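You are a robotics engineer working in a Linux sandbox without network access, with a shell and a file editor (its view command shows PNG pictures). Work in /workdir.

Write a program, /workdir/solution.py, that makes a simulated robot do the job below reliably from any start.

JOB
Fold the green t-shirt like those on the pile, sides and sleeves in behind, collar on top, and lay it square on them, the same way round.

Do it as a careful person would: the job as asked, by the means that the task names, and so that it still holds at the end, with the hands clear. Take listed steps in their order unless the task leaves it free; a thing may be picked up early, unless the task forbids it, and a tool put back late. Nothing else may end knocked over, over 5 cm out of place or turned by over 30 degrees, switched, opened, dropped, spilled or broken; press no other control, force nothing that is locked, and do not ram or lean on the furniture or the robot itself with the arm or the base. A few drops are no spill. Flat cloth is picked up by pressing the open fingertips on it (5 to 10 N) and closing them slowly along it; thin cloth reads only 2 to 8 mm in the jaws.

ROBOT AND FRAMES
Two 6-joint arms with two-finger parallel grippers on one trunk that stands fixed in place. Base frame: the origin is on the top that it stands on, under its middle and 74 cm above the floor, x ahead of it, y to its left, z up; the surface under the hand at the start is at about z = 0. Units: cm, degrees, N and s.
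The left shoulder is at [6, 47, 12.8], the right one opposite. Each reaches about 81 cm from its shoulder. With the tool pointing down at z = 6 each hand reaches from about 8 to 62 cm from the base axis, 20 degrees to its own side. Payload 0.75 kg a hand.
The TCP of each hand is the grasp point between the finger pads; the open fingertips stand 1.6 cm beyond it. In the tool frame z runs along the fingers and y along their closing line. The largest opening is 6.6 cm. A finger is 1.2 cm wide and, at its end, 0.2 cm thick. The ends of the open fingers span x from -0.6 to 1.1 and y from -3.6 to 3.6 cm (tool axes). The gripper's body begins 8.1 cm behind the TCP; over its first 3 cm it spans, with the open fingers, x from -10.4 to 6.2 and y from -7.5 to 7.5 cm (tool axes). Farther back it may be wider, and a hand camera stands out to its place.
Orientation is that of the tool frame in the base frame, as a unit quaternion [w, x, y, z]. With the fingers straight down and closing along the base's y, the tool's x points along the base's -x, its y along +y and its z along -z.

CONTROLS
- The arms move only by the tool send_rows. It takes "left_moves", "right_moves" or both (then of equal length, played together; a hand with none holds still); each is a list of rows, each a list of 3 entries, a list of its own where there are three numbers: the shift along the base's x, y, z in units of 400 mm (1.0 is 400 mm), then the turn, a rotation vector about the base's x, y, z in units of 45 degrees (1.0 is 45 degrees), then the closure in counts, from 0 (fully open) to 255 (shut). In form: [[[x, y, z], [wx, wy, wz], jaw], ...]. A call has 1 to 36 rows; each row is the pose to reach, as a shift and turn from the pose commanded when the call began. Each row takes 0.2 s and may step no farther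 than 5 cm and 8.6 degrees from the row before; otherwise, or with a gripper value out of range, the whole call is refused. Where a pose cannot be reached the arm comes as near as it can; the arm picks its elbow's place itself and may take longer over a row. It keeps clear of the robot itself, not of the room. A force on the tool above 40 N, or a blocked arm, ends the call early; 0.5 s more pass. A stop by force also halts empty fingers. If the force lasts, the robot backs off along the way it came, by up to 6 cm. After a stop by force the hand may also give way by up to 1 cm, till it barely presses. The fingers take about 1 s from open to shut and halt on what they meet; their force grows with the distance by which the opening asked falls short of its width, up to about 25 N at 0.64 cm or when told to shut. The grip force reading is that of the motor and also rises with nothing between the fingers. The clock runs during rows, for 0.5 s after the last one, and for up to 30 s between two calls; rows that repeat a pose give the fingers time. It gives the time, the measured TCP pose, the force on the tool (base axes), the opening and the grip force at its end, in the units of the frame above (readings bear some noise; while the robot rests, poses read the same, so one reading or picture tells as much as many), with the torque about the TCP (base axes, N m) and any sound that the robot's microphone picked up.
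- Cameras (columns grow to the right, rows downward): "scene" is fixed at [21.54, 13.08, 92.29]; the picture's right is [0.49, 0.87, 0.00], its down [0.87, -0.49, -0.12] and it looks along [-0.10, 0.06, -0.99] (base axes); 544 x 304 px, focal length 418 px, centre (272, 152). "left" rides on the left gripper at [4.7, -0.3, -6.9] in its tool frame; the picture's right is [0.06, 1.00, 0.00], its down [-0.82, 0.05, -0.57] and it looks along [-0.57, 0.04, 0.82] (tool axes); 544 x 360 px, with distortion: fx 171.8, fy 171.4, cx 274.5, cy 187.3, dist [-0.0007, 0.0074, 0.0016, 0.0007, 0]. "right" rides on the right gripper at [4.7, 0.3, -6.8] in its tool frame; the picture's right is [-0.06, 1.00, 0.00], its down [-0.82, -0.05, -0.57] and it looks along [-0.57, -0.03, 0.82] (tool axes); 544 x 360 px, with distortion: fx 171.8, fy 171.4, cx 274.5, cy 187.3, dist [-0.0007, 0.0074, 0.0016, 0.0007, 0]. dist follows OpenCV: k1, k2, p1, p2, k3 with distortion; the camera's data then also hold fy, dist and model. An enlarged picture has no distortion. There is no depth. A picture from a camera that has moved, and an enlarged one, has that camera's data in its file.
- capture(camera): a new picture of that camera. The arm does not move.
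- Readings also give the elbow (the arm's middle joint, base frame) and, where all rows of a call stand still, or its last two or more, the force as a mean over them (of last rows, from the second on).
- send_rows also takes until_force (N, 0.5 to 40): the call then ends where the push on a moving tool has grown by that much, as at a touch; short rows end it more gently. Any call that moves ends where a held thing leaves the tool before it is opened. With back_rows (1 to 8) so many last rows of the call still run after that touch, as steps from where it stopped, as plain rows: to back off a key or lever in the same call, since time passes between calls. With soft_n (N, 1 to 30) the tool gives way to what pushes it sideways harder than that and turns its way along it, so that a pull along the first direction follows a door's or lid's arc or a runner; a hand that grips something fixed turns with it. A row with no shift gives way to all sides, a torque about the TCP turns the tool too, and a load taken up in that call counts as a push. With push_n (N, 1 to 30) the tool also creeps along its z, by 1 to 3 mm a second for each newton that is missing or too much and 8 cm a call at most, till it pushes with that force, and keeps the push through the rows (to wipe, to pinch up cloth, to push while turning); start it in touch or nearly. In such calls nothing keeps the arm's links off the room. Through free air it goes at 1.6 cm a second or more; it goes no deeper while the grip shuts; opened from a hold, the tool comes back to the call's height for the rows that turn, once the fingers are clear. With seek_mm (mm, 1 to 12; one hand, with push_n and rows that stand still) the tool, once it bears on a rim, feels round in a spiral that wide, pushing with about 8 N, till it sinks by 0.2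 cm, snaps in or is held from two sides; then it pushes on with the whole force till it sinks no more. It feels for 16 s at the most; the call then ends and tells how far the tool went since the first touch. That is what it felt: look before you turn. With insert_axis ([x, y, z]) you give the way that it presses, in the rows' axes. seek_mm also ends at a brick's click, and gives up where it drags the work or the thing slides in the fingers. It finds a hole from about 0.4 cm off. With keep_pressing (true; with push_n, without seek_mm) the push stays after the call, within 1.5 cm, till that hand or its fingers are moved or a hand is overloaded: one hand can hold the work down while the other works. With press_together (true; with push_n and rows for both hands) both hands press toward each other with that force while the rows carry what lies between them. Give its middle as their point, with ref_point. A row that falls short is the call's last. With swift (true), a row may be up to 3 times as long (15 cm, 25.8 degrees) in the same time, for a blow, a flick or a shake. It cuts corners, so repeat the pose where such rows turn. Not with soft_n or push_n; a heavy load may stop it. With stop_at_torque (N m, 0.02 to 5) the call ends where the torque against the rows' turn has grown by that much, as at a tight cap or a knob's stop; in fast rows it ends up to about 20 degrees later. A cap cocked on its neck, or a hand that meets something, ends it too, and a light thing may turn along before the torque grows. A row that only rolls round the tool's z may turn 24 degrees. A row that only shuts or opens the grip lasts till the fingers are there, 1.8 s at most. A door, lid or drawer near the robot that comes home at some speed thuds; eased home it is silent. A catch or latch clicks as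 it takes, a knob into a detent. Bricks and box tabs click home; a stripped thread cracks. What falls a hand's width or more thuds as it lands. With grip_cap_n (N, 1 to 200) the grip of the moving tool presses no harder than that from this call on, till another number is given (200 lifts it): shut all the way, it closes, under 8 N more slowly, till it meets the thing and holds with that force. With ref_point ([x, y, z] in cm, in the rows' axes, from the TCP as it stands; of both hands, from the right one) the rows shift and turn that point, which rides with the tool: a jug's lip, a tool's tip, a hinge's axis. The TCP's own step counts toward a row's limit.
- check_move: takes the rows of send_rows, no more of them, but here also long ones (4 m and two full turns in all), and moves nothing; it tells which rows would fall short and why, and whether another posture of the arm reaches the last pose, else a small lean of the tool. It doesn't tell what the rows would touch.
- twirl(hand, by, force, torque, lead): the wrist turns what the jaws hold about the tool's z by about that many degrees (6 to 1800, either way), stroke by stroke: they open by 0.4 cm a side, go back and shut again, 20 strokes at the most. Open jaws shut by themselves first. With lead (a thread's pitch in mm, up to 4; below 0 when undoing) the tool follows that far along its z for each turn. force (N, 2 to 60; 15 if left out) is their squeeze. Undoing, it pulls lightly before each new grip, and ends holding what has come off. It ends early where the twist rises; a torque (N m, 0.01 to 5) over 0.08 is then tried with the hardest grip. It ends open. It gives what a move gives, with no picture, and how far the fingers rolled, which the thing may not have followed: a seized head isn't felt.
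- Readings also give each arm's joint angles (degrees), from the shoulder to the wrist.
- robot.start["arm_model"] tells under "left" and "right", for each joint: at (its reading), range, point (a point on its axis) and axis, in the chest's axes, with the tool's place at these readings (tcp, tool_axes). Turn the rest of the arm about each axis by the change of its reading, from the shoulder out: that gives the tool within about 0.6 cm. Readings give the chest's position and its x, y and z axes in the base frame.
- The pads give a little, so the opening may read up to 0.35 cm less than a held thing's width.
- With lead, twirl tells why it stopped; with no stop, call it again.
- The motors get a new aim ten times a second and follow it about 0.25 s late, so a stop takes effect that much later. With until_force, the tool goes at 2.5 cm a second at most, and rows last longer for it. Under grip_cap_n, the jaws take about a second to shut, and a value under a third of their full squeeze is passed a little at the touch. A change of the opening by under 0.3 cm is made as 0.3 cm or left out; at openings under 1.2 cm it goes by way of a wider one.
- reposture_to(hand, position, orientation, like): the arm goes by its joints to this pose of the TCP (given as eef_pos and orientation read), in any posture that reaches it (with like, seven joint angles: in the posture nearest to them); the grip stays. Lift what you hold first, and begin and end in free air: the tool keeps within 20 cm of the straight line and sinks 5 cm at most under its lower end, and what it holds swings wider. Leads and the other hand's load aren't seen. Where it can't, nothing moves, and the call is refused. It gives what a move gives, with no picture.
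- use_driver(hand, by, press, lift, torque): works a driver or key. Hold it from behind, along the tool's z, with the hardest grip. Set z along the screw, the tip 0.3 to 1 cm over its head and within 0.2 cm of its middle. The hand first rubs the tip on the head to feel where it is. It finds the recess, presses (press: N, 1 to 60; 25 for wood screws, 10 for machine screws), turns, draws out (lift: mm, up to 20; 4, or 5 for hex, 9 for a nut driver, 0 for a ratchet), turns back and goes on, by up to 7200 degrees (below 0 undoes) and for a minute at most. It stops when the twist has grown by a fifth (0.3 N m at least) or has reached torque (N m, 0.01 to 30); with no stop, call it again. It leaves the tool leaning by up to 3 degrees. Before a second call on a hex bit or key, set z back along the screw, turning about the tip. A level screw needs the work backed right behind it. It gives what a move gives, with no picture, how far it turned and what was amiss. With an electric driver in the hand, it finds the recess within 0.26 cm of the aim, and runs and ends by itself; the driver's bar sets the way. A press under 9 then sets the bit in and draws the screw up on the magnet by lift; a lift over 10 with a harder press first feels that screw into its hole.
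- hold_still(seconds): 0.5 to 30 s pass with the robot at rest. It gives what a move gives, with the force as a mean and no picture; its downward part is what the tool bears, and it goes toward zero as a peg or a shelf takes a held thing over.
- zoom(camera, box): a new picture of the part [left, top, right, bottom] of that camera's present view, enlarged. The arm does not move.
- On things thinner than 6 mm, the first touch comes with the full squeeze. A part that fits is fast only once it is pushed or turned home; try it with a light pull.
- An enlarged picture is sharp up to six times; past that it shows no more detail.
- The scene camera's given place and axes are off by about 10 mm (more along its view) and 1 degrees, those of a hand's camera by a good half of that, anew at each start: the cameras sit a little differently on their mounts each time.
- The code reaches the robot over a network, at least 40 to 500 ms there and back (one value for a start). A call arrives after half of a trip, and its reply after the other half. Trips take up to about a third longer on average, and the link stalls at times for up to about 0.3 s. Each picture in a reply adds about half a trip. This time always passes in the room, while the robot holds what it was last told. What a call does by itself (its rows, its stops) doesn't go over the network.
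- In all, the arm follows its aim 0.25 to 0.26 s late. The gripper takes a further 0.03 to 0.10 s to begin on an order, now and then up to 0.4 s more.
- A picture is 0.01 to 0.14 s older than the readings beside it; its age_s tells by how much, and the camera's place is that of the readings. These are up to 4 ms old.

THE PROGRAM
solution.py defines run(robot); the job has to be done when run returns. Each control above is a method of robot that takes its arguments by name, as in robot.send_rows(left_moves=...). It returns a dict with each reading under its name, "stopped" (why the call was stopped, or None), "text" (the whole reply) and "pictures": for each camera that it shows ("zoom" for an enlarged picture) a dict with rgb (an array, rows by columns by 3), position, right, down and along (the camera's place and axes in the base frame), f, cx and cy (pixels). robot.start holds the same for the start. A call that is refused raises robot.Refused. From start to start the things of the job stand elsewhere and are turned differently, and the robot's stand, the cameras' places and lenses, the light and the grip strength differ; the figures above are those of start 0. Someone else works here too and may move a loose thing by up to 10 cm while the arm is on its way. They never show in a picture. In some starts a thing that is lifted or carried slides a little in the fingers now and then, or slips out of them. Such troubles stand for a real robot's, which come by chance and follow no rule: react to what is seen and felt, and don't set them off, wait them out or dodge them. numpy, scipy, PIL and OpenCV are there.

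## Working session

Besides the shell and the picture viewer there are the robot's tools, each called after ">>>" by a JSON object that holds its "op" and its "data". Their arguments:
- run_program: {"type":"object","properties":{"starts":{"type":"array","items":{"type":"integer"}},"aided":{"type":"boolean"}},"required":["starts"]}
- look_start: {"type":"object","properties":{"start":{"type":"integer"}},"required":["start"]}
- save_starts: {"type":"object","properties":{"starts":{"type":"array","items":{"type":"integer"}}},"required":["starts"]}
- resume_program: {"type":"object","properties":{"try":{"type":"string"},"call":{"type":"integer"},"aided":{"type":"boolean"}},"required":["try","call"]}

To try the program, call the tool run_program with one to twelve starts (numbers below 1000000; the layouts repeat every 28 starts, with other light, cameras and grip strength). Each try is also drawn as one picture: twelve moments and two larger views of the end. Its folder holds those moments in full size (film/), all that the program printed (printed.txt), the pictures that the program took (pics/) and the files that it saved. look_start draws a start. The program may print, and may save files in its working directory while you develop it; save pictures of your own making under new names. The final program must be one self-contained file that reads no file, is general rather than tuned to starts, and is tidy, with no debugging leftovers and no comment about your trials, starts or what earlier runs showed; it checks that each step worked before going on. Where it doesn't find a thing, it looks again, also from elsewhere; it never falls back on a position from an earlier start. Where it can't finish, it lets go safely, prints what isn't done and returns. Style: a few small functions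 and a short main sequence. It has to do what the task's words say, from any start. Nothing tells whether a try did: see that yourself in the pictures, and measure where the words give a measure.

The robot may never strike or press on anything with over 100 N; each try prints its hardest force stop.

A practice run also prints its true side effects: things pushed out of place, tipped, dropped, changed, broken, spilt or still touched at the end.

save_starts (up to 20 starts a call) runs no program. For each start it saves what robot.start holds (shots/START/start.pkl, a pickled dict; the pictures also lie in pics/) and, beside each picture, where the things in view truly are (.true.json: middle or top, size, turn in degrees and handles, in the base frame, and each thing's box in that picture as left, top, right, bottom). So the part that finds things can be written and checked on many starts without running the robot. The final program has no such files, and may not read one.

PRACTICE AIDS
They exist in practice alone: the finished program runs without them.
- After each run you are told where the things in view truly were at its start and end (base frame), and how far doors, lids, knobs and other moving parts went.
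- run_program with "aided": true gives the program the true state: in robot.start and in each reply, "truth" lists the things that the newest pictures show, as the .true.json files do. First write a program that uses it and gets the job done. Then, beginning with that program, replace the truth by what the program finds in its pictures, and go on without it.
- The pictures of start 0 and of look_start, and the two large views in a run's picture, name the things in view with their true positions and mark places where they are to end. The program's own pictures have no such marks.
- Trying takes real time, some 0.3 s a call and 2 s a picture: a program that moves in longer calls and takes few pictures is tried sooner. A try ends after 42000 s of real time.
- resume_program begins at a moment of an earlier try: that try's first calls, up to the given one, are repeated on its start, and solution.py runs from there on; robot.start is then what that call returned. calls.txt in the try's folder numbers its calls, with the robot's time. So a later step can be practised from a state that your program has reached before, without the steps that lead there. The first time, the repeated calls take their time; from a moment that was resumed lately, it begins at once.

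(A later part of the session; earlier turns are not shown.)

View /workdir/view/a.png

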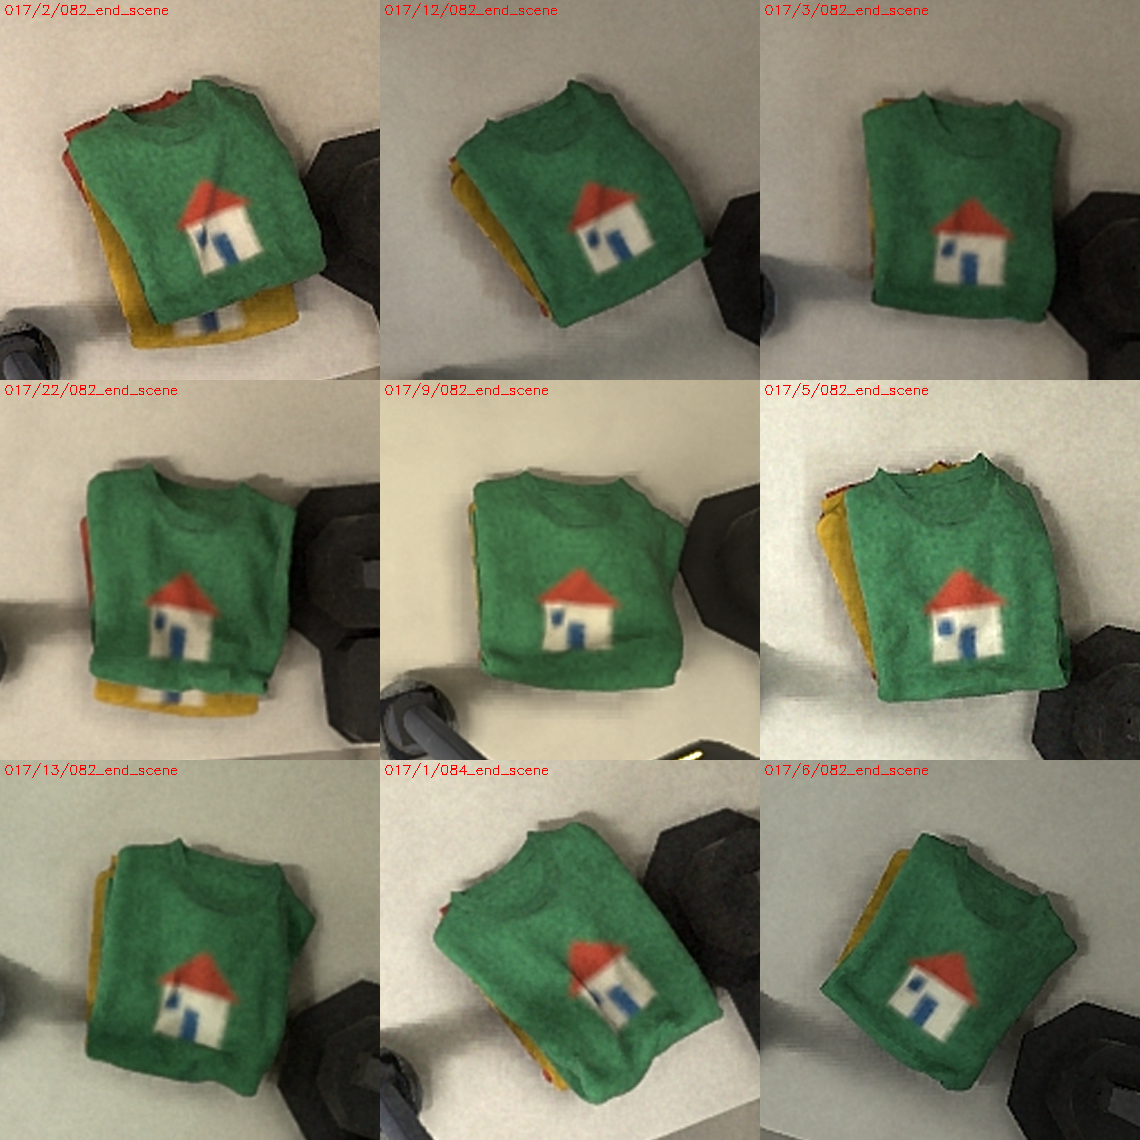

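```bash
cd /workdir; wc -l src/*; cat src/a_head.py
```

```text
  146 src/a_head.py
  168 src/b_vision.py
  104 src/c_find.py
  189 src/d_motion.py
  205 src/e_steps.py
   16 src/y_variants.py
   55 src/z_dbg.py
  883 total
"""Fold the heaped green t-shirt like those on the pile and lay it square on them.

The shirt is hung by a sleeve, spread front up between that sleeve and the opposite hem,
hung by one side and laid in an S so that both sides end up behind, and then taken by its
middle and drawn onto the pile, which rolls the hem half under.
"""
import re
from collections import namedtuple

import cv2
import numpy as np
from scipy.ndimage import map_coordinates
from scipy.optimize import least_squares
from scipy.spatial.transform import Rotation

HANDS = ('left', 'right')
SHOULDER = {'left': np.array([6, 47, 12.8]), 'right': np.array([6, -47, 12.8])}
UPPER_ARM, FOREARM, HAND_LENGTH, TCP_TO_TIPS = 30.59, 30.0, 21.57, 1.6
DOWN = Rotation.from_matrix(np.diag([-1., 1, -1]))
FINGERTIP = np.array([0.72, 0.12, 0])       # corner of a shut fingertip that its camera sees
FULL_OPENING = 6.6
HAND_BALLS = np.array([[0, -2, -6.5, 2.2], [0, 2, -6.5, 2.2], [0, -5, -11, 2.8], [0, 5, -11, 2.8], [0, 0, -11, 3],
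                       [-8, 0, -11.6, 3], [-4, 0, -12, 2.2], [4.7, 0, -8.8, 2], [0, 0, -16, 3.4]])
ARM_RADII = np.array([3.8, 3.2, 3.2, 3.2, 3.2, 3.5, 4.5])     # from the wrist to the elbow
WALL_X, WALL_Y, POST_RADIUS, MARGIN = 56.5, -62.5, 1.5, 2.2
BASE_RADIUS, BASE_TOP, SHOULDER_RADIUS, SHOULDER_TOP = 9.5, 6.8, 4.8, 11

CELL = 0.25                                 # top views of the table, in cm
ORIGIN = np.array([-18., -56.])
GRID = ORIGIN + CELL * np.dstack(np.mgrid[:320, :500])
PILE_TOP = 4.1

NARROW = 4.4                                # opening that gathers a small pleat
HEM_FLAP, SHOULDER_FLAP = 8.5, 6.5          # where the side fold leaves the hem's corner and the neck
DIAGONAL, SIDE = 47, 43                     # spans of the hands, from the hem to the sleeve and to the shoulder
WIDTH = {'left': 23.8, 'right': 19.5}       # cloth between the side folds, at the shoulders and the hem
STRIP_BEARING, STRIP_X, STRIP_Y = 6, 10.5, 4
SHIRT_LENGTH, FOLD_AT = 46.7, 24.7          # all of the shirt, and its part above the cross fold
FOLD_BACK = 11                              # the fingertips end this far behind the pile's middle
FRICTION = 0.6
FIRST_LINE, END_LEAN = 0, 30
WIDE, INSET, FOOT, LOW, RIDE, STEER, PEEL_X = 5.5, 2.3, 0.5, 15, 15, 0, 46
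PARK = {'left': np.array([30, 52, 22, -50, 0, 0.]), 'right': np.array([40, -47, 18, 0, 0, 0.])}

Oblong = namedtuple("Oblong", "middle up length width sticks_out")


class Failed(Exception):
    """A step did not work."""


class Hidden(Failed):
    """A picture does not show what is wanted."""


# ---------------------------------------------------------------- geometry

def unit(v):
    return np.asarray(v, float) / np.linalg.norm(v)


def heading(angle):
    return np.array([np.cos(np.radians(angle)), np.sin(np.radians(angle))])


def bearing(v):
    return np.degrees(np.arctan2(v[1], v[0]))


def wrap(angle, period=360):
    return (angle + period / 2) % period - period / 2


def left_of(v):
    return np.array([-v[1], v[0]])


def pose(xy, z, yaw, lean=0, towards=0):
    """The fingertips' x, y, z, the turn about the vertical, and the lean of the fingers towards x and y."""
    return np.r_[xy[:2], z, yaw, lean * heading(towards)]


def rotation(p):
    p = np.asarray(p, float)
    lean = np.stack([p[..., 5], -p[..., 4], 0 * p[..., 3]], -1)
    return (Rotation.from_rotvec(lean, degrees=True)
            * Rotation.from_rotvec(p[..., 3:4] * [0, 0, 1], degrees=True) * DOWN)


def read_pose(reply, hand, near_yaw=0):
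    turn = Rotation.from_quat(np.roll(reply[hand + '_orientation'], -1))
    fingers = turn.apply([0, 0, 1])
    tips = reply[hand + '_eef_pos'] + TCP_TO_TIPS * fingers
    p = pose(tips, tips[2], 0, np.degrees(np.arccos(np.clip(-fingers[2], -1, 1))), bearing(fingers))
    p[3] = near_yaw + wrap(bearing((rotation(p).inv() * turn).apply([1, 0, 0])) * -1 - near_yaw)
    return p


def shifted(p, xy=(0, 0), z=0):
    return p + np.r_[xy, z, 0, 0, 0]


def arm_shape(hand, p):
    """Balls (x, y, z, radius) that cover a hand and its forearm, and how far the joints are past their limits."""
    turn = rotation(p).as_matrix()
    wrist = p[:3] - SHOULDER[hand] - HAND_LENGTH * turn[:, 2]
    span = np.linalg.norm(wrist)
    corner = (UPPER_ARM ** 2 + span ** 2 - FOREARM ** 2) / (2 * UPPER_ARM * span)
    rise = np.arcsin(wrist[2] / span) + np.arccos(min(corner, 1))
    elbow = UPPER_ARM * np.r_[np.cos(rise) * unit(wrist[:2]), np.sin(rise)]
    bend = np.degrees(np.arccos(np.clip(unit(wrist - elbow) @ turn[:, 2], -1, 1)))
    centres = np.vstack([p[:3] + HAND_BALLS[:, :3] @ turn.T, SHOULDER[hand] + np.linspace(wrist, elbow, len(ARM_RADII))])
    return (np.column_stack([centres, np.r_[HAND_BALLS[:, 3], ARM_RADII]]),
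            [span - 59, 13 - np.hypot(*wrist[:2]), (bend - 121) / 4, (13 - np.degrees(rise)) / 4])


def strain(poses):
    """By how many cm these poses are out of reach or too near the table, walls, robot or each other."""
    faults, arms = [], []
    for hand, p in poses.items():
        balls, limits = arm_shape(hand, p)
        x, y, z, radius = balls.T
        out = np.linalg.norm(balls[:, :2] - SHOULDER[hand][:2], axis=1)
        gaps = np.array([np.hypot(x, y) - POST_RADIUS, np.hypot(out, np.maximum(z - SHOULDER_TOP, 0)) - SHOULDER_RADIUS,
                         np.hypot(np.maximum(out - BASE_RADIUS, 0), np.maximum(z - BASE_TOP, 0))])
        faults += [limits, x + radius - WALL_X, WALL_Y + radius - y, np.clip(1.4 * p[2], p[2], 7.5) + radius - z,
                   MARGIN + radius - gaps.min(0)]
        arms.append(balls)
    if len(arms) == 2:
        one, other = arms[0][:, None], arms[1]
        faults.append((one[..., 3] + other[:, 3] + MARGIN - np.linalg.norm((one - other)[..., :3], axis=2)).ravel())
    return np.maximum(np.concatenate(faults), 0)


def cleared(wanted, others=(), change=None):
    """The wanted poses, turned and leant just enough to be free of strain, and that change of their angles."""
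    def changed(angles):
        return {h: wanted[h] + np.r_[0, 0, 0, a] for h, a in zip(wanted, angles.reshape(-1, 3))}

    def cost(angles):
        return np.r_[angles / give, 4 * strain(dict(others, **changed(angles)))]

    give = np.tile([18, 30, 30], len(wanted))
    start = 0 * give if change is None else change      # a full turn is added, as the solver's steps are relative
    change = least_squares(lambda angles: cost(angles - 360), start + 360, method='lm', x_scale=give, xtol=2e-4, ftol=1e-4).x - 360
    return changed(change), change
```

```bash
cd /workdir; cat src/d_motion.py
```

```text
# ---------------------------------------------------------------- moving

def rows_needed(start, goal, step, turn):
    shift = np.linalg.norm((goal - start)[:, :3], axis=1)
    angle = np.maximum(np.degrees((rotation(goal) * rotation(start).inv()).magnitude()), abs(goal - start)[:, 3])
    return max(1, int(np.ceil(max(shift.max() / step, angle.max() / turn))))


def tcp(p):
    return p[:3] - rotation(p).apply([0, 0, TCP_TO_TIPS])


class Arms:
    """Both arms. A leg of a move is a dict with a pose for each moving hand, and maybe step or rows."""

    def __init__(self, robot):
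        self.robot, self.reading = robot, robot.start
        self.aim = {hand: read_pose(robot.start, hand) for hand in HANDS}
        self.closure = dict.fromkeys(HANDS, 0)
        self.mount = dict.fromkeys(HANDS)
        self.holding, self.scene_offsets = set(), []

    def at(self, hand):
        return read_pose(self.reading, hand, self.aim[hand][3])

    def opening(self, hand):
        return self.reading[hand + '_gripper_width']

    def plan(self, legs, swift=False):
        hands, pace = [h for h in HANDS if any(h in leg for leg in legs)], 3 if swift else 1
        track = [np.array([self.aim[h] for h in hands])]
        goal, change = track[0], None
        for leg in legs:
            start, goal = goal, np.array([leg.get(h, p) for h, p in zip(hands, goal)])
            count = max(leg.get('rows', 1), rows_needed(start, goal, leg.get('step', 4.6 * pace), 7.8 * pace))
            for row in np.linspace(start, goal, count + 1)[1:]:
                row, change = cleared(dict(zip(hands, row)), self.aim, change)
                STRAINS.append((strain({**self.aim, **row}).max(), stage(), row, change)) #DBG
                if strain({**self.aim, **row}).max() > 3:
                    raise Failed('there is no room for the arms')
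                row = np.array(list(row.values()))
                track += list(np.linspace(track[-1], row, rows_needed(track[-1], row, 4.7 * pace, 8.4 * pace) + 1)[1:])
        return [dict(zip(hands, row)) for row in track[1:]]

    def moves(self, rows):
        return {h + '_moves': [[((tcp(row[h]) - tcp(self.aim[h])) / 40).tolist(),
                                ((rotation(row[h]) * rotation(self.aim[h]).inv()).as_rotvec(degrees=True) / 45).tolist(),
                                self.closure[h]] for row in rows] for h in rows[0]}

    def can(self, *legs):
        """Whether the arms reach these legs and keep clear of the robot."""
        rows = self.plan(legs, swift=True)
        return 'fall short' not in self.robot.check_move(**self.moves(rows[-36:]))['text']

    def move(self, *legs, trust=0.6, swift=False):
        """Plays the legs. The soft arms trail; trust is the share of that which later moves make up for."""
        rows = self.plan(legs, swift)
        for _ in range(8 + len(rows) // 36):
            self.reading = self.robot.send_rows(**self.moves(rows[:36]), swift=swift)
            short = re.search(r'as far as the arm can: row (\d+)', self.reading['text'])
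            done = int(short[1]) if short else 36
            self.aim.update(rows[:done][-1])
            share = 1 if short or self.reading['stopped'] else trust * (done >= len(rows))
            self.aim.update({h: self.aim[h] + share * (self.at(h) - self.aim[h]) for h in rows[0]})
            lost = {h for h in self.holding if self.opening(h) < 0.05}
            self.holding -= lost
            if lost or self.reading['stopped']:
                raise Failed('the cloth slipped from the fingers' if lost else self.reading['stopped'])
            if done >= len(rows):
                return
            rows = self.plan(rows[done:], swift)
        raise Failed('the arms do not get there')

    def set_jaws(self, hands, opening, now=True):
        """Opens or shuts the fingers, at once or during the next move."""
        self.holding -= set(hands)
        self.closure.update(dict.fromkeys(hands, round(255 * (1 - opening / FULL_OPENING))))
        if now:
            self.reading = self.robot.send_rows(**self.moves([{h: self.aim[h] for h in hands}]))

    def press_and_shut(self, hands, force):
        """Presses the fingertips straight down and shuts them."""
        moves = self.moves([{h: self.aim[h] for h in hands}] * 8)
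        for rows in moves.values():
            rows[-1][2] = 255
        self.reading = self.robot.send_rows(**moves, push_n=force, insert_axis=[0, 0, -1])
        self.closure.update(dict.fromkeys(hands, 255))
        self.aim.update({h: self.at(h) for h in hands})

    def picture(self, camera):
        picture = dict(self.robot.capture(camera=camera)['pictures'][camera])
        picture.update(colour_masks(picture['rgb']))
        if camera in HANDS:
            at, opening = self.at(camera), self.opening(camera)
            if self.mount[camera] is None and opening > 4:
                self.mount[camera] = mount_error(picture, at, opening)
            if self.mount[camera] is not None:
                picture['position'] = picture['position'] + rotation(at).apply(self.mount[camera])
            picture['tips'] = at[:3] + rotation(at).apply(fingertips(opening))
        return picture


def park(arms, *hands):
    """Takes open hands up and out of the scene camera's way."""
    arms.set_jaws(hands, FULL_OPENING, now=False)
    up = {h: shifted(arms.aim[h], (max(0, 20 - arms.aim[h][0]) / 2, 0), max(0, 18 - arms.aim[h][2])) for h in hands}
    arms.move(up, {h: PARK[h] for h in hands})


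def overlook(hand, spot):
    """A pose from which the hand's camera sees a spot from high up."""
    x, side = np.clip(spot[0] - 4, 4, 36), np.sign(SHOULDER[hand][1])
    nearest = abs(SHOULDER[hand][1]) - np.sqrt(36 ** 2 - (x - SHOULDER[hand][0]) ** 2)
    return pose((x, side * max(side * spot[1], nearest, 15)), 38.5, 0)


def survey(arms, find, hand, spot, thing='shirt', z=0.5):
    """A view and what is found in it: the scene camera's or, where that is blocked, a hand's."""
    view = View(arms.picture('scene'), thing, z, arms.scene_offsets)
    for aside in (0, -7, 7):
        try:
            return view, find(view)
        except Hidden:
            seen = GRID[view.patch]
            spot = seen.mean(0) if len(seen) * CELL ** 2 > 150 else spot
        arms.set_jaws([hand], FULL_OPENING, now=False)
        arms.move({hand: shifted(arms.aim[hand], z=max(0, 18 - arms.aim[hand][2]))},
                  {hand: overlook(hand, np.add(spot, (aside, 0)))})
        view = View(arms.picture(hand), thing, z)
    return view, find(view)


def level_grips(xy, yaw, lean):
    """Poses with both fingertips on the table at xy, those nearest to the wanted yaw and lean first."""
    options = [(turn, tilt) for turn in range(-60, 61, 10) for tilt in range(-36, 49, 4)]
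    for turn, tilt in sorted(options, key=lambda o: 1.2 * abs(o[0]) + abs(o[1] - lean)):
        p = pose(xy, 0, yaw + turn, tilt, yaw + turn)
        lowest_edge = rotation(p).apply([0.25 + 0.85 * np.clip(tilt / 6, -1, 1), 0, 0])
        yield shifted(p, -lowest_edge[:2], -lowest_edge[2])


def choose_grips(arms, grips):
    """For each hand the best grip that it can come down to, next to the hand before it."""
    chosen = {}
    for hand, grip in grips.items():
        for p in level_grips(*grip):
            heights = [{h: shifted(q, z=z) for h, q in {**chosen, hand: p}.items()} for z in (2, -1)]
            if all(strain(poses).max() < 0.3 for poses in heights) and arms.can(*heights):
                chosen[hand] = p
                break
        else:
            raise Failed(f'the {hand} hand cannot get there')
    return chosen


def line_up(arms, view, places, choose, heights=(7, 3)):
    """Hovers over places in a view and returns the poses that meet them; choose gives poses for places as read."""
    offsets = {h: view.expected_offset(h, xy) for h, xy in places.items()}
    for height, search in zip(heights, (7 if view.offsets else 11, 3)):
        poses = choose({h: xy - offsets[h] for h, xy in places.items()})
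        far = any(np.linalg.norm((arms.aim[h] - p)[:2]) > 12 for h, p in poses.items())
        arms.move(*[{h: shifted(p, z=z) for h, p in poses.items()} for z in [height + 8] * far + [height]])
        for hand in places:
            offset, agreement = register(view, arms.picture(hand), offsets[hand], search)
            poses[hand], offsets[hand] = shifted(poses[hand], offsets[hand] - offset), offset
            say('REG', hand, height, offset.round(1), round(agreement, 2)) #DBG
    view.offsets += [(h, xy, offsets[h]) for h, xy in places.items()]
    return poses


def pinch(arms, view, grips, opening, thickness, force=6, above=1.0):
    """Picks the cloth up at places in a view; grips gives each hand's place, yaw and lean."""
    arms.set_jaws(grips, opening, now=False)
    poses = line_up(arms, view, {h: grip[0] for h, grip in grips.items()},
                    lambda places: choose_grips(arms, {h: (xy, *grips[h][1:]) for h, xy in places.items()}))
    arms.move({'step': 1, **{h: shifted(p, z=above) for h, p in poses.items()}})
    arms.press_and_shut(grips, force)
    say('GRASP', {h: (p.round(1).tolist(), (arms.at(h) - p)[:3].round(1).tolist(), arms.opening(h)) for h, p in poses.items()}) #DBG
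    if min(map(arms.opening, grips)) < thickness:
        return None
    arms.holding |= set(grips)
    return poses


def release(arms, hands, opening=FULL_OPENING):
    """Opens the fingers and draws them up out of the cloth."""
    arms.set_jaws(hands, opening)
    arms.move({h: shifted(arms.aim[h], -4 * rotation(arms.aim[h]).apply([0, 0, 1])[:2], 8) for h in hands})
```

```bash
cd /workdir; cat src/e_steps.py
```

```text
# ---------------------------------------------------------------- the steps

def both(x, z, y, span, lean=0, **options):
    """A leg that holds the cloth between the hands, which lean away from their shoulders."""
    leg = dict(options)
    for hand, side in zip(HANDS, (1, -1)):
        xy = np.array([x, y + side * span / 2])
        leg[hand] = pose(xy, z, -90 * side, lean, bearing(xy - SHOULDER[hand][:2]))
    return leg


def take_sleeve(arms):
    """The left hand takes the sleeve that sticks out of the heap."""
    for _ in range(4):
        view, (tip, out) = survey(arms, find_tip, 'left', (16, 14), z=1.5)
        if pinch(arms, view, {'left': (tip - 2.5 * out, bearing(-out), 0)}, FULL_OPENING, 0.15):
            return
        release(arms, ['left'])
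        park(arms, 'left')
    raise Failed('the sleeve could not be picked up')


def lay_in_line(arms, attempt):
    """Hangs the shirt from the left hand and draws it out along the table, each attempt from another side."""
    (x, y), twist = (((35, -7), 0), ((17, 0), 20), ((35, -7), 30), ((15, 6), -20), ((46, 0), 0))[(attempt + FIRST_LINE) % 5]
    if attempt:
        arms.move({'left': pose((36, 30), 42, -90), 'right': PARK['right']}, {'left': pose((30, 14), 62, -90)})
        arms.move(*[{'left': pose((30, 14 + 12 * (k % 2)), 62 - 10 * (k % 2), -90)} for k in range(1, 7)], swift=True)
    else:
        arms.move({'left': shifted(arms.aim['left'], (4, 0), 16)}, {'left': pose((24, 10), 39, -40)})
    arms.move({'left': pose((x, y), 61, twist - 60)}, {'rows': 3},
              *[{'left': pose(p, p[2], yaw)} for *p, yaw in
                ((19 + x / 2, 10 + y / 2, 51, twist - 70), (38, 27, 38.5, twist - 80),
                 (38, 47, 20.5, twist / 2 - 90), (38, 59, 3.4, -90))])


def take_hem(arms):
    """The right hand takes the hem near the corner that hangs lowest from the held sleeve."""
    for attempt in range(5):
        lay_in_line(arms, attempt)
        for _ in range(2):
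            try:
                view, (corner, along) = survey(arms, lambda v: find_hem(v, arms.at('left')[:2]), 'right', (34, 10))
            except Failed as trouble:
                print(trouble)
                break
            spot = corner + HEM_FLAP * along - 1.7 * left_of(along)
            if pinch(arms, view, {'right': (spot, bearing(along) - 90, 0)}, NARROW, 0.2):
                return
            release(arms, ['right'])
            park(arms, 'right')
    raise Failed('the hem could not be picked up')


def spread(arms):
    """Hangs the shirt between sleeve and hem, draws it flat and lets go of the sleeve."""
    arms.move(both(40, 16.5, 26, DIAGONAL - 2), both(51.5, 35, 14, DIAGONAL - 1, 35), {'rows': 2},
              both(42, 25.5, 13, DIAGONAL - 0.5, 10), both(30, 14.5, 10, DIAGONAL),
              {'left': pose((14, 32), 2.4, -90), 'right': pose((14, 32 - DIAGONAL), 8, 90)})
    release(arms, ['left'])
    arms.move({'left': pose((24, 40), 20, -90)}, {'left': PARK['left']})


def take_shoulder(arms):
    for _ in range(3):
        view, (neck, along) = survey(arms, find_shoulder, 'left', (34, 15))
        spot = neck + SHOULDER_FLAP * along - 1.5 * left_of(along)
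        if pinch(arms, view, {'left': (spot, wrap(bearing(along) + 45) - 135, 0)}, NARROW, 0.2):
            return
        release(arms, ['left'])
        park(arms, 'left')
    raise Failed('the shoulder could not be picked up')


def fold_sides(arms, pile_cells):
    """Hangs the shirt by one fold line and lays it down in an S beside the pile, so that both sides lie behind."""
    up = heading(STRIP_BEARING)
    across = left_of(up)
    clear = (pile_cells @ across).max() + 3
    corner = np.array([STRIP_X, max(STRIP_Y, (clear - STRIP_X * across[0]) / across[1])])

    def leg(aside, height, share=0, back=0, span=SIDE, lean=0, **options):
        """Both hands so far aside of the fold line and so high, plus a share of the width for each."""
        for hand, end in zip(HANDS, (1, -1)):
            xy = corner + (SIDE / 2 + end * span / 2 - back) * up + (aside + share * WIDTH[hand]) * across
            options[hand] = pose(xy, height + max(share, 0) * WIDTH[hand], STRIP_BEARING - 90 * (1 + end),
                                 lean * (hand == 'right'), STRIP_BEARING + 90)
        return options

    arms.move(leg(6, 23, span=SIDE - 4), leg(1, 43, span=SIDE - 1), leg(-10, 43, back=3), {'rows': 3}, trust=0)
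    snap(arms, 'scene', 'sidehang') #DBG
    arms.move(leg(-9, 35.5, back=3), leg(10, 28.5), leg(-4, 1.9, 1, step=3), leg(0, 0.6, 1, step=3),
              leg(0, 2.5, 0.5, lean=END_LEAN, step=3), leg(0, 2.9, 0.15, lean=END_LEAN, step=3),
              leg(0, 1.4, lean=END_LEAN, step=2), trust=0)
    release(arms, HANDS, NARROW)
    park(arms, *HANDS)


def trail(length, height):
    """How far behind the hands the end of a cloth of this length lies that they drag at this height."""
    lying = np.linspace(0.01, length - height, 200)
    sag = FRICTION * lying
    i = np.argmin(abs(lying + np.sqrt(height ** 2 + 2 * height * sag) - length))
    return lying[i] + sag[i] * np.arccosh(1 + height / sag[i])


def drop_poses(places, pile):
    """Poses with the fingertips just over the pile, the left hand reaching round the robot's post."""
    turn = bearing(pile.up)
    return cleared({'left': pose(places['left'], PILE_TOP + 1, turn - 102, 38, turn - 105),
                    'right': pose(places['right'], PILE_TOP + 1, turn + 80, 22, turn + 180)})[0]


def line(poses, up):
    """Gives legs that lie so far ahead of these poses and so much higher."""
    return lambda ahead, z, step=3: dict(step=step, **{h: shifted(p, ahead * up, z) for h, p in poses.items()})


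def turned(leg, angle):
    """The same leg with both hands turned about their middle."""
    middle, turn = np.mean([leg[h][:2] for h in HANDS], 0), np.array([heading(angle), heading(angle + 90)])
    return dict(leg, **{h: np.r_[middle + (leg[h][:2] - middle) @ turn, leg[h][2], leg[h][3] + angle, leg[h][4:] @ turn] for h in HANDS})


def apart(poses, span, across):
    """These poses moved so that the left hand is span cm across from the right one."""
    middle = np.mean([p[:2] for p in poses.values()], 0)
    return {h: np.r_[middle + side * span / 2 * across, poses[h][2:]] for h, side in zip(HANDS, (1, -1))}


def carry(arms, grips, drops, strip, pile):
    """Lifts the middle of the strip, rolls the hem half under and draws both halves onto the pile.

    Their ends stay on the ground all the way, as the side folds would spring open in the air.
    """
    hang = SHIRT_LENGTH - FOLD_AT - WIDE / 2
    at, over = line(grips, strip.up), line(drops, pile.up)
    out, front = PEEL_X - np.mean([p[0] for p in grips.values()]), FOLD_BACK + pile.length / 2 + 2
    arms.move(at(0.35 * out, 9), at(out, hang - max(FOOT, 3)), trust=1)
    arms.move(at(out - 2, hang - max(FOOT, 2.5)), trust=0.5)
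    snap(arms, 'scene', 'lifted') #DBG
    arms.move(at(out - 6, hang - FOOT, 4.6), at(out - 10, hang - FOOT, 4.6), at(out - 14, LOW), trust=0)
    snap(arms, 'scene', 'flipped') #DBG
    start, goal = at(out - 14, LOW), over(front, LOW - PILE_TOP - 1)
    way = [dict(step=3, **{h: start[h] + share * (goal[h] - start[h]) for h in HANDS}) for share in (0.3, 0.7, 1)]
    arms.move(*[turned(leg, share * STEER) for leg, share in zip(way, (1, 1, 0))], trust=0.5)
    snap(arms, 'scene', 'front') #DBG
    arms.move(over(front - 9, RIDE - 1), over(hang - trail(hang, RIDE), RIDE - 1), trust=0.3)
    snap(arms, 'scene', 'ride') #DBG
    arms.move(over(hang + 0.5 - trail(hang, 8), 7), over(0.5, 1.5), over(0, 0.5, 2), trust=0.8)
    arms.move(over(0, 0.5))


def lay_on_pile(arms):
    strip_view, strip = survey(arms, find_folded, 'left', (30, 15), z=1)
    say('STRIP', strip) #DBG
    pile_view, pile = survey(arms, find_pile, 'right', (16, -22), 'pile', PILE_TOP - 0.6)
    say('PILE', pile) #DBG
    half = strip.width / 2 - INSET
    fold = strip.middle + (0.5 - FOLD_AT / SHIRT_LENGTH) * strip.length * strip.up
    end = pile.middle - FOLD_BACK * pile.up - pile_view.expected_offset('right', pile.middle)
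    room = next(r for r in np.arange(half, 0, -0.25)
                if np.linalg.norm(end - r * left_of(pile.up) - SHOULDER['right'][:2]) > BASE_RADIUS + 5)
    sides = {'left': half, 'right': -room}
    arms.set_jaws(HANDS, WIDE, now=False)
    arms.move({'left': pose((26, -2), 20, -100), 'right': pose((28, -32), 20, 70)})
    drops = line_up(arms, pile_view, {h: pile.middle - 3 * pile.up + s * left_of(pile.up) for h, s in sides.items()},
                    lambda places: drop_poses(places, pile), [7])
    say('DROPS', {h: p.round(1).tolist() for h, p in drops.items()}, sides, strain(drops).max().round(2)) #DBG
    arms.move({h: shifted(p, (8, 0), 12) for h, p in drops.items()})
    grips = pinch(arms, strip_view, {h: (fold + s * left_of(strip.up), bearing(strip.up) - 90 * np.sign(s), 28)
                                     for h, s in sides.items()}, WIDE, 0.1, above=1.5)
    if not grips:
        raise Failed('the strip could not be picked up')
    grips = {h: np.r_[p[:2], arms.at(h)[2] - 0.4, p[3:]] for h, p in grips.items()}
    across = (grips['left'] - grips['right'])[:2]
    span = np.linalg.norm(across) - 0.8
    drops = {h: shifted(p, (3 - FOLD_BACK) * pile.up) for h, p in apart(drops, span, left_of(pile.up)).items()}
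    carry(arms, apart(grips, span, unit(across)), drops, strip, pile)
    snap(arms, 'scene', 'placed') #DBG
    release(arms, HANDS, 3)
    arms.move({h: shifted(arms.aim[h], (14, 0), 7) for h in HANDS},
              {'left': pose((30, 14), 26, -60), 'right': pose((36, -38), 24, 40)})
    park(arms, *HANDS)


def run(robot):
    arms = Arms(robot)
    try:
        park(arms, *HANDS)
        for hand in HANDS:
            arms.picture(hand)
        view, pile = survey(arms, find_pile, 'right', (16, -22), 'pile', PILE_TOP - 0.6)
        park(arms, 'right')
        take_sleeve(arms)
        take_hem(arms)
        spread(arms)
        take_shoulder(arms)
        fold_sides(arms, GRID[view.patch] - view.expected_offset('right', pile.middle))
        lay_on_pile(arms)
        snap(arms, 'scene', 'end') #DBG
    except Failed as trouble:
        say('FAILED', trouble); snap(arms, 'scene', 'failed') #DBG
        print('Not done:', trouble)
```

```bash
cd /workdir; cat src/b_vision.py src/c_find.py
```

```text
# ---------------------------------------------------------------- pictures

def colour_masks(rgb):
    """The shirt, the pile, the print's red roof and the dark robot, with the table taken as white."""
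    colours = cv2.GaussianBlur(rgb, (3, 3), 0).astype(np.float32) + 6
    palest = colours.min(2)
    white = np.median(colours[palest >= np.percentile(palest[::4, ::4], 92)], 0)
    r, g, b = cv2.split(colours / white)
    shirt, pile = (g > 1.17 * r) & (g > 1.05 * b), (r > 1.5 * b) & (r > g)
    light = np.maximum(r, g)
    return dict(shirt=shirt, pile=pile, roof=(r > 1.7 * g) & (r > 1.7 * b), light=light,
                dark=(light < 0.4) & ~shirt & ~pile)


def project(picture, points):
    d = points - picture['position']
    depth = np.maximum(d @ picture['along'], 1e-3)
    return (picture['cx'] + picture['f'] * (d @ picture['right']) / depth,
            picture['cy'] + picture.get('fy', picture['f']) * (d @ picture['down']) / depth)


def rays(picture, u, v):
    return (np.outer((u - picture['cx']) / picture['f'], picture['right']) + picture['along']
            + np.outer((v - picture['cy']) / picture.get('fy', picture['f']), picture['down']))


def fingertips(opening):
    return np.array([FINGERTIP * [1, s, 1] + [0, s * opening / 2, 0] for s in (-1, 1)])


def mount_error(picture, at, opening):
    """How far a hand's camera sits from its given place (tool axes), by where the fingertips show."""
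    turn, tips = rotation(at), fingertips(opening)
    u, v = project(picture, at[:3] + turn.apply(tips))
    top, found = int(v.mean()) - 30, []
    grey, cloth = picture['light'], picture['shirt']
    for side, left in ((1, int(u.mean()) - 110), (-1, int(u.mean()) + 5)):
        box = np.s_[top:top + 85, left:left + 105]
        low, high = np.percentile(grey[box], [5, 85])
        dark = (grey[box] < low + 0.4 * (high - low)) & ~cloth[box]
        count, labels = cv2.connectedComponents(
            cv2.morphologyEx(dark.astype(np.uint8), cv2.MORPH_OPEN, np.ones((3, 3))))
        if count < 2:
            return None
        rows, columns = np.nonzero(labels == np.bincount(labels[-12:].ravel(), minlength=count)[1:].argmax() + 1)
        outermost = side * columns - 1.2 * rows
        corner = outermost > outermost.max() - 1
        found.append([columns[corner].mean() + left, rows[corner].mean() + top])
    sight = turn.inv().apply(rays(picture, *np.transpose(found)))
    across = np.eye(3) - np.einsum('ni,nj->nij', sight, sight) / (sight ** 2).sum(1)[:, None, None]
    error = (np.linalg.solve(across.sum(0), np.einsum('nij,nj->i', across, tips))
             - turn.inv().apply(picture['position'] - at[:3]))
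    return error if np.linalg.norm(error) < 2.4 else None


def hidden_by_robot(picture):
    """Pixels that show the dark robot, or lie where the camera's own fingers are."""
    width = 21 if 'tips' in picture else 5
    hidden = cv2.morphologyEx(picture['dark'].astype(np.uint8), cv2.MORPH_OPEN, np.ones((width, width)))
    if 'tips' in picture:
        u, v = project(picture, picture['tips'])
        rows, columns = np.indices(hidden.shape)
        below, aside = rows - v.mean(), abs(columns - u.mean()) - abs(u[1] - u[0]) / 2
        hidden |= (below > 0.1 * aside - 5) & (aside > 0.25 * below - 4)
    return cv2.dilate(hidden, np.ones((5, 5))) > 0


def sample(layer, points):
    return map_coordinates(layer.astype(float), ((points - ORIGIN) / CELL).T, order=1, mode='nearest')


def clearance(mask):
    """The distance of each cell from the nearest one outside the mask."""
    return cv2.distanceTransform(mask.astype(np.uint8), cv2.DIST_L2, 5) * CELL


def largest_patch(mask, convex=False):
    """The largest patch of a mask, with its holes filled."""
    contours, _ = cv2.findContours(mask.astype(np.uint8), cv2.RETR_EXTERNAL, cv2.CHAIN_APPROX_NONE)
    largest = [cv2.convexHull(c) if convex else c for c in sorted(contours, key=cv2.contourArea)[-1:]]
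    return cv2.drawContours(np.zeros(mask.shape, np.uint8), largest, -1, 1, -1) > 0


class View:
    """A top view of the shirt or the pile, with the parts that the camera could not see."""

    def __init__(self, picture, thing='shirt', z=0.5, offsets=None):
        self.picture, self.thing, self.z = picture, thing, z
        self.pixels = project(picture, np.dstack([GRID, np.full(GRID.shape[:2], z)]))
        self.hidden = self.layer(hidden_by_robot(picture), outside=1)
        self.coloured = self.layer(picture[thing])
        self.patch = largest_patch(self.coloured | self.layer(picture['roof']) & (clearance(~self.coloured) < 3),
                                   convex=thing == 'pile')
        holes = (self.patch & ~self.coloured & (clearance(self.patch) > 1)).astype(np.uint8)
        self.plain = self.patch & ~largest_patch(cv2.morphologyEx(holes, cv2.MORPH_OPEN, np.ones((5, 5))))
        self.offsets = [] if offsets is None else offsets

    def layer(self, mask, outside=0):
        u, v = (np.clip(c, -9, 1e4).astype(np.float32) for c in self.pixels)
        return cv2.remap(mask.astype(np.float32), u, v, cv2.INTER_LINEAR, borderValue=outside) > 0.5

    def outline(self):
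        """Evenly spaced points round the cloth, anticlockwise."""
        if self.patch.sum() * CELL ** 2 < 60:
            raise Hidden(f'the {self.thing} is not in view')
        contours, _ = cv2.findContours(self.patch.astype(np.uint8), cv2.RETR_EXTERNAL, cv2.CHAIN_APPROX_NONE)
        points = ORIGIN + CELL * contours[0][:, 0, ::-1]
        points = sum(np.roll(points, k, 0) for k in range(-2, 3)) / 5
        way = np.r_[0, np.cumsum(np.linalg.norm(np.diff(points, axis=0), axis=1))]
        return np.column_stack([np.interp(np.arange(0, way[-1], CELL), way, c) for c in points.T])

    def require(self, points, share=0.9):
        """Fails unless most of these points lie clear of everything hidden."""
        if np.mean(sample(clearance(~self.hidden), points) > 0.8) < share:
            raise Hidden(f'the {self.thing} is partly hidden')

    def expected_offset(self, hand, xy):
        """What to take from a place in this view to get the hand's reading there."""
        weights = [(1 if h == hand else 0.3) / (np.sum((at - xy) ** 2) + 100) for h, at, _ in self.offsets]
        return np.average([o for _, _, o in self.offsets], 0, weights) if weights else np.zeros(2)


def rough_offset(view, close, centre, expected, search):
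    """The shift, up to search cm from the expected one, that lays a close view best on a wider one."""
    reach, half = int(search / CELL), int(14 / CELL)
    wide = np.where(view.hidden, 0, np.where(view.plain, 1, -1))
    near = np.where(close.hidden, 0, np.where(close.coloured, 1, -1)) * np.exp(-((GRID - centre) ** 2).sum(2) / 98)

    def cut(layer, middle, size):
        i, j = np.round((middle - ORIGIN) / CELL).astype(int) + 2 * size
        return np.pad(layer, 2 * size)[i - size:i + size, j - size:j + size].astype(np.float32)

    near = cut(near, centre, half)
    score = cv2.matchTemplate(cut(wide, centre + expected, half + reach), near, cv2.TM_CCORR) / max(abs(near).sum(), 1)
    shifts = CELL * (np.dstack(np.indices(score.shape)) - reach)
    best = np.unravel_index(np.argmax(score - 0.25 * (shifts ** 2).sum(2) / search ** 2), score.shape)
    return expected + shifts[best]


def register(view, picture, expected, search):
    """The place of a hand's fingertips in a view less their read place, and the share of edges that agree."""
    pivot = picture['tips'].mean(0)
    close = View(picture, view.thing, view.z)
    start = np.r_[rough_offset(view, close, pivot[:2], expected, search), 0, 0, 0, 0]
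    cloth = cv2.medianBlur(picture[view.thing].astype(np.uint8), 5)
    v, u = np.nonzero((cv2.morphologyEx(cloth, cv2.MORPH_GRADIENT, np.ones((3, 3))) > 0) & ~hidden_by_robot(picture))
    sight = rays(picture, u[::5], v[::5])
    distance = cv2.GaussianBlur(clearance(~view.plain) - clearance(view.plain) + CELL * (view.plain - 0.5), (0, 0), 1)

    def spots(error):
        turn = Rotation.from_rotvec(error[3:], degrees=True)
        camera, turned = pivot + error[:3] + turn.apply(picture['position'] - pivot), turn.apply(sight)
        return camera[:2] + turned[:, :2] * (view.z - camera[2]) / np.minimum(turned[:, 2:], -1e-3)

    def misfit(error):
        off = sample(distance, spots(error)) / (0.35 + 0.005 * spread ** 2)
        return np.r_[0.5 * off / np.sqrt(1 + off ** 2), (error - start) / [1, 1, 0.4, 2.5, 2.5, 1.5]]

    spread = np.linalg.norm(spots(start) - start[:2] - pivot[:2], axis=1)
    used = (spread < 20) & (sample(clearance(~view.hidden), spots(start)) > 1) & (sample(distance, spots(start)) > -2.5)
    if used.sum() < 20:
        return start[:2], 0.0
    sight, spread = sight[used], spread[used]
    fit = least_squares(misfit, start, x_scale=[1, 1, 1, 4, 4, 4], max_nfev=20)
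    register.last = fit.x, spots(fit.x), start[:2] #DBG
    return fit.x[:2], np.mean(abs(fit.fun[:-6]) < 0.42)


# ---------------------------------------------------------------- places on the cloth

def stretch(outline, index, first, last):
    """The part of an outline from first to last cm beyond one of its points."""
    steps = np.arange(round(first / CELL), round(last / CELL), 1 if last > first else -1)
    return outline[(index + steps) % len(outline)]


def fit_line(points):
    """The middle and direction of a row of points, and how far they stray from straight."""
    middle = points.mean(0)
    direction = np.linalg.svd(points - middle, full_matrices=False)[2][0]
    direction *= np.sign(direction @ (points[-1] - points[0]))
    return middle, direction, abs((points - middle) @ left_of(direction)).max()


def find_tip(view, towards=180):
    """The point of the heap that sticks out farthest on one side, and the way it points."""
    outline, middle = view.outline(), GRID[view.patch].mean(0)
    view.require(outline, 0.7)
    out = outline - middle
    index = np.argmax(np.linalg.norm(out, axis=1) * (abs(wrap(bearing(out.T) - towards)) < 50))
    view.require(stretch(outline, index, -4, 4))
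    return outline[index], unit(out[index])


def find_hem(view, sleeve):
    """The hem's corner, farthest from the held sleeve, and the hem's direction from there."""
    outline = view.outline()
    length = np.linalg.norm(outline - sleeve, axis=1)
    index = np.argmax(length)
    view.require(stretch(outline, index, -10, 10))
    middle, along, crooked = fit_line(stretch(outline, index, -1, -8))
    side_middle, side, _ = fit_line(stretch(outline, index, 1, 5))
    angle = wrap(bearing(along) - bearing(side))
    find_hem.last = length[index], angle, crooked, bearing(along) #DBG
    if length[index] < 47 or not 68 < angle < min(118, 100 + 4 * (length[index] - 47)) or crooked > 0.5:
        raise Failed('the hem does not lie flat')
    return middle + along * ((side_middle - middle) @ left_of(side)) / (along @ left_of(side)), along


def find_print(view):
    """The middle of the printed house and the direction of its roof, which points to the collar."""
    depth = clearance(view.patch)
    roof = largest_patch((depth > 1.2) & view.layer(view.picture['roof']))
    near = clearance(~roof) < 6.5
    wall = largest_patch((depth > 0.5) & near & ~view.coloured & ~roof)
    if roof.sum() * CELL ** 2 < 3 or wall.sum() * CELL ** 2 < 10:
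        view.require(view.outline(), 0.97)
        raise Failed(f'the print on the {view.thing} does not show')
    return GRID[roof | wall].mean(0), unit(GRID[roof].mean(0) - GRID[wall].mean(0))


def find_shoulder(view):
    """Where the collar meets the shoulder seam on the wearer's left, and the seam's direction."""
    outline = view.outline()
    house, up = find_print(view)
    guess = house + 15.5 * up - 5.8 * left_of(up)
    span = int(2 / CELL)
    before, after = outline - np.roll(outline, span, 0), np.roll(outline, -span, 0) - outline
    score = wrap(bearing(after.T) - bearing(before.T)) - np.sum((outline - guess) ** 2, 1)
    index = np.argmax(score)
    view.require(stretch(outline, index, -10, 10))
    middle, along, crooked = fit_line(stretch(outline, index, -1.5, -9.5))
    neck = fit_line(stretch(outline, index, 1, 10))[1]
    find_shoulder.last = score[index], wrap(bearing(along) - bearing(up)), crooked, wrap(bearing(neck) - bearing(up)),np.linalg.norm(outline[index]-guess) #DBG
    if score[index] < 20 or crooked > 0.8 or abs(wrap(bearing(neck) - bearing(up) - 90)) > 30:
        raise Failed('the shoulder does not lie flat')
    return middle + along * ((outline[index] - middle) @ along), along


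def find_oblong(view, up):
    """The middle, lengthwise direction, length and width of a folded garment, and how well it fills them."""
    outline = view.outline()
    cells = GRID[view.patch]
    for _ in range(3):
        along, across = outline @ up, outline @ left_of(up)
        ends, sides = np.percentile(cells @ up, [0.3, 99.7]), np.percentile(cells @ left_of(up), [0.3, 99.7])
        mid_length, mid_width = abs(along - ends.mean()) < 0.4 * np.ptp(ends), abs(across - sides.mean()) < 0.4 * np.ptp(sides)
        edges = [mid_length & (across < sides.mean()), mid_length & (across > sides.mean())]
        slope = np.mean([np.polyfit(along[edge], across[edge], 1)[0] for edge in edges])
        up = unit(up + slope * left_of(up))
    along, across = outline @ up, outline @ left_of(up)
    sides = [np.median(across[edge]) for edge in edges]
    ends = [np.percentile(along[mid_width & (along < along.mean())], 30),
            np.percentile(along[mid_width & (along > along.mean())], 85)]
    middle = np.mean(ends) * up + np.mean(sides) * left_of(up)
    beyond = np.maximum(abs((outline - middle) @ up) - np.ptp(ends) / 2, abs((outline - middle) @ left_of(up)) - np.ptp(sides) / 2)
    return Oblong(middle, up, np.ptp(ends), np.ptp(sides), beyond.max())


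def find_folded(view):
    view.require(view.outline())
    return find_oblong(view, find_print(view)[1])


def find_pile(view):
    """The pile; a dark edge may be its shadow, so that only matters where its shape is odd."""
    pile = find_oblong(view, find_print(view)[1])
    filled = view.patch.sum() * CELL ** 2 / (pile.length * pile.width)
    if filled < 0.93 or abs(pile.width / pile.length - 0.875) > 0.04:
        view.require(view.outline())
    return pile
```

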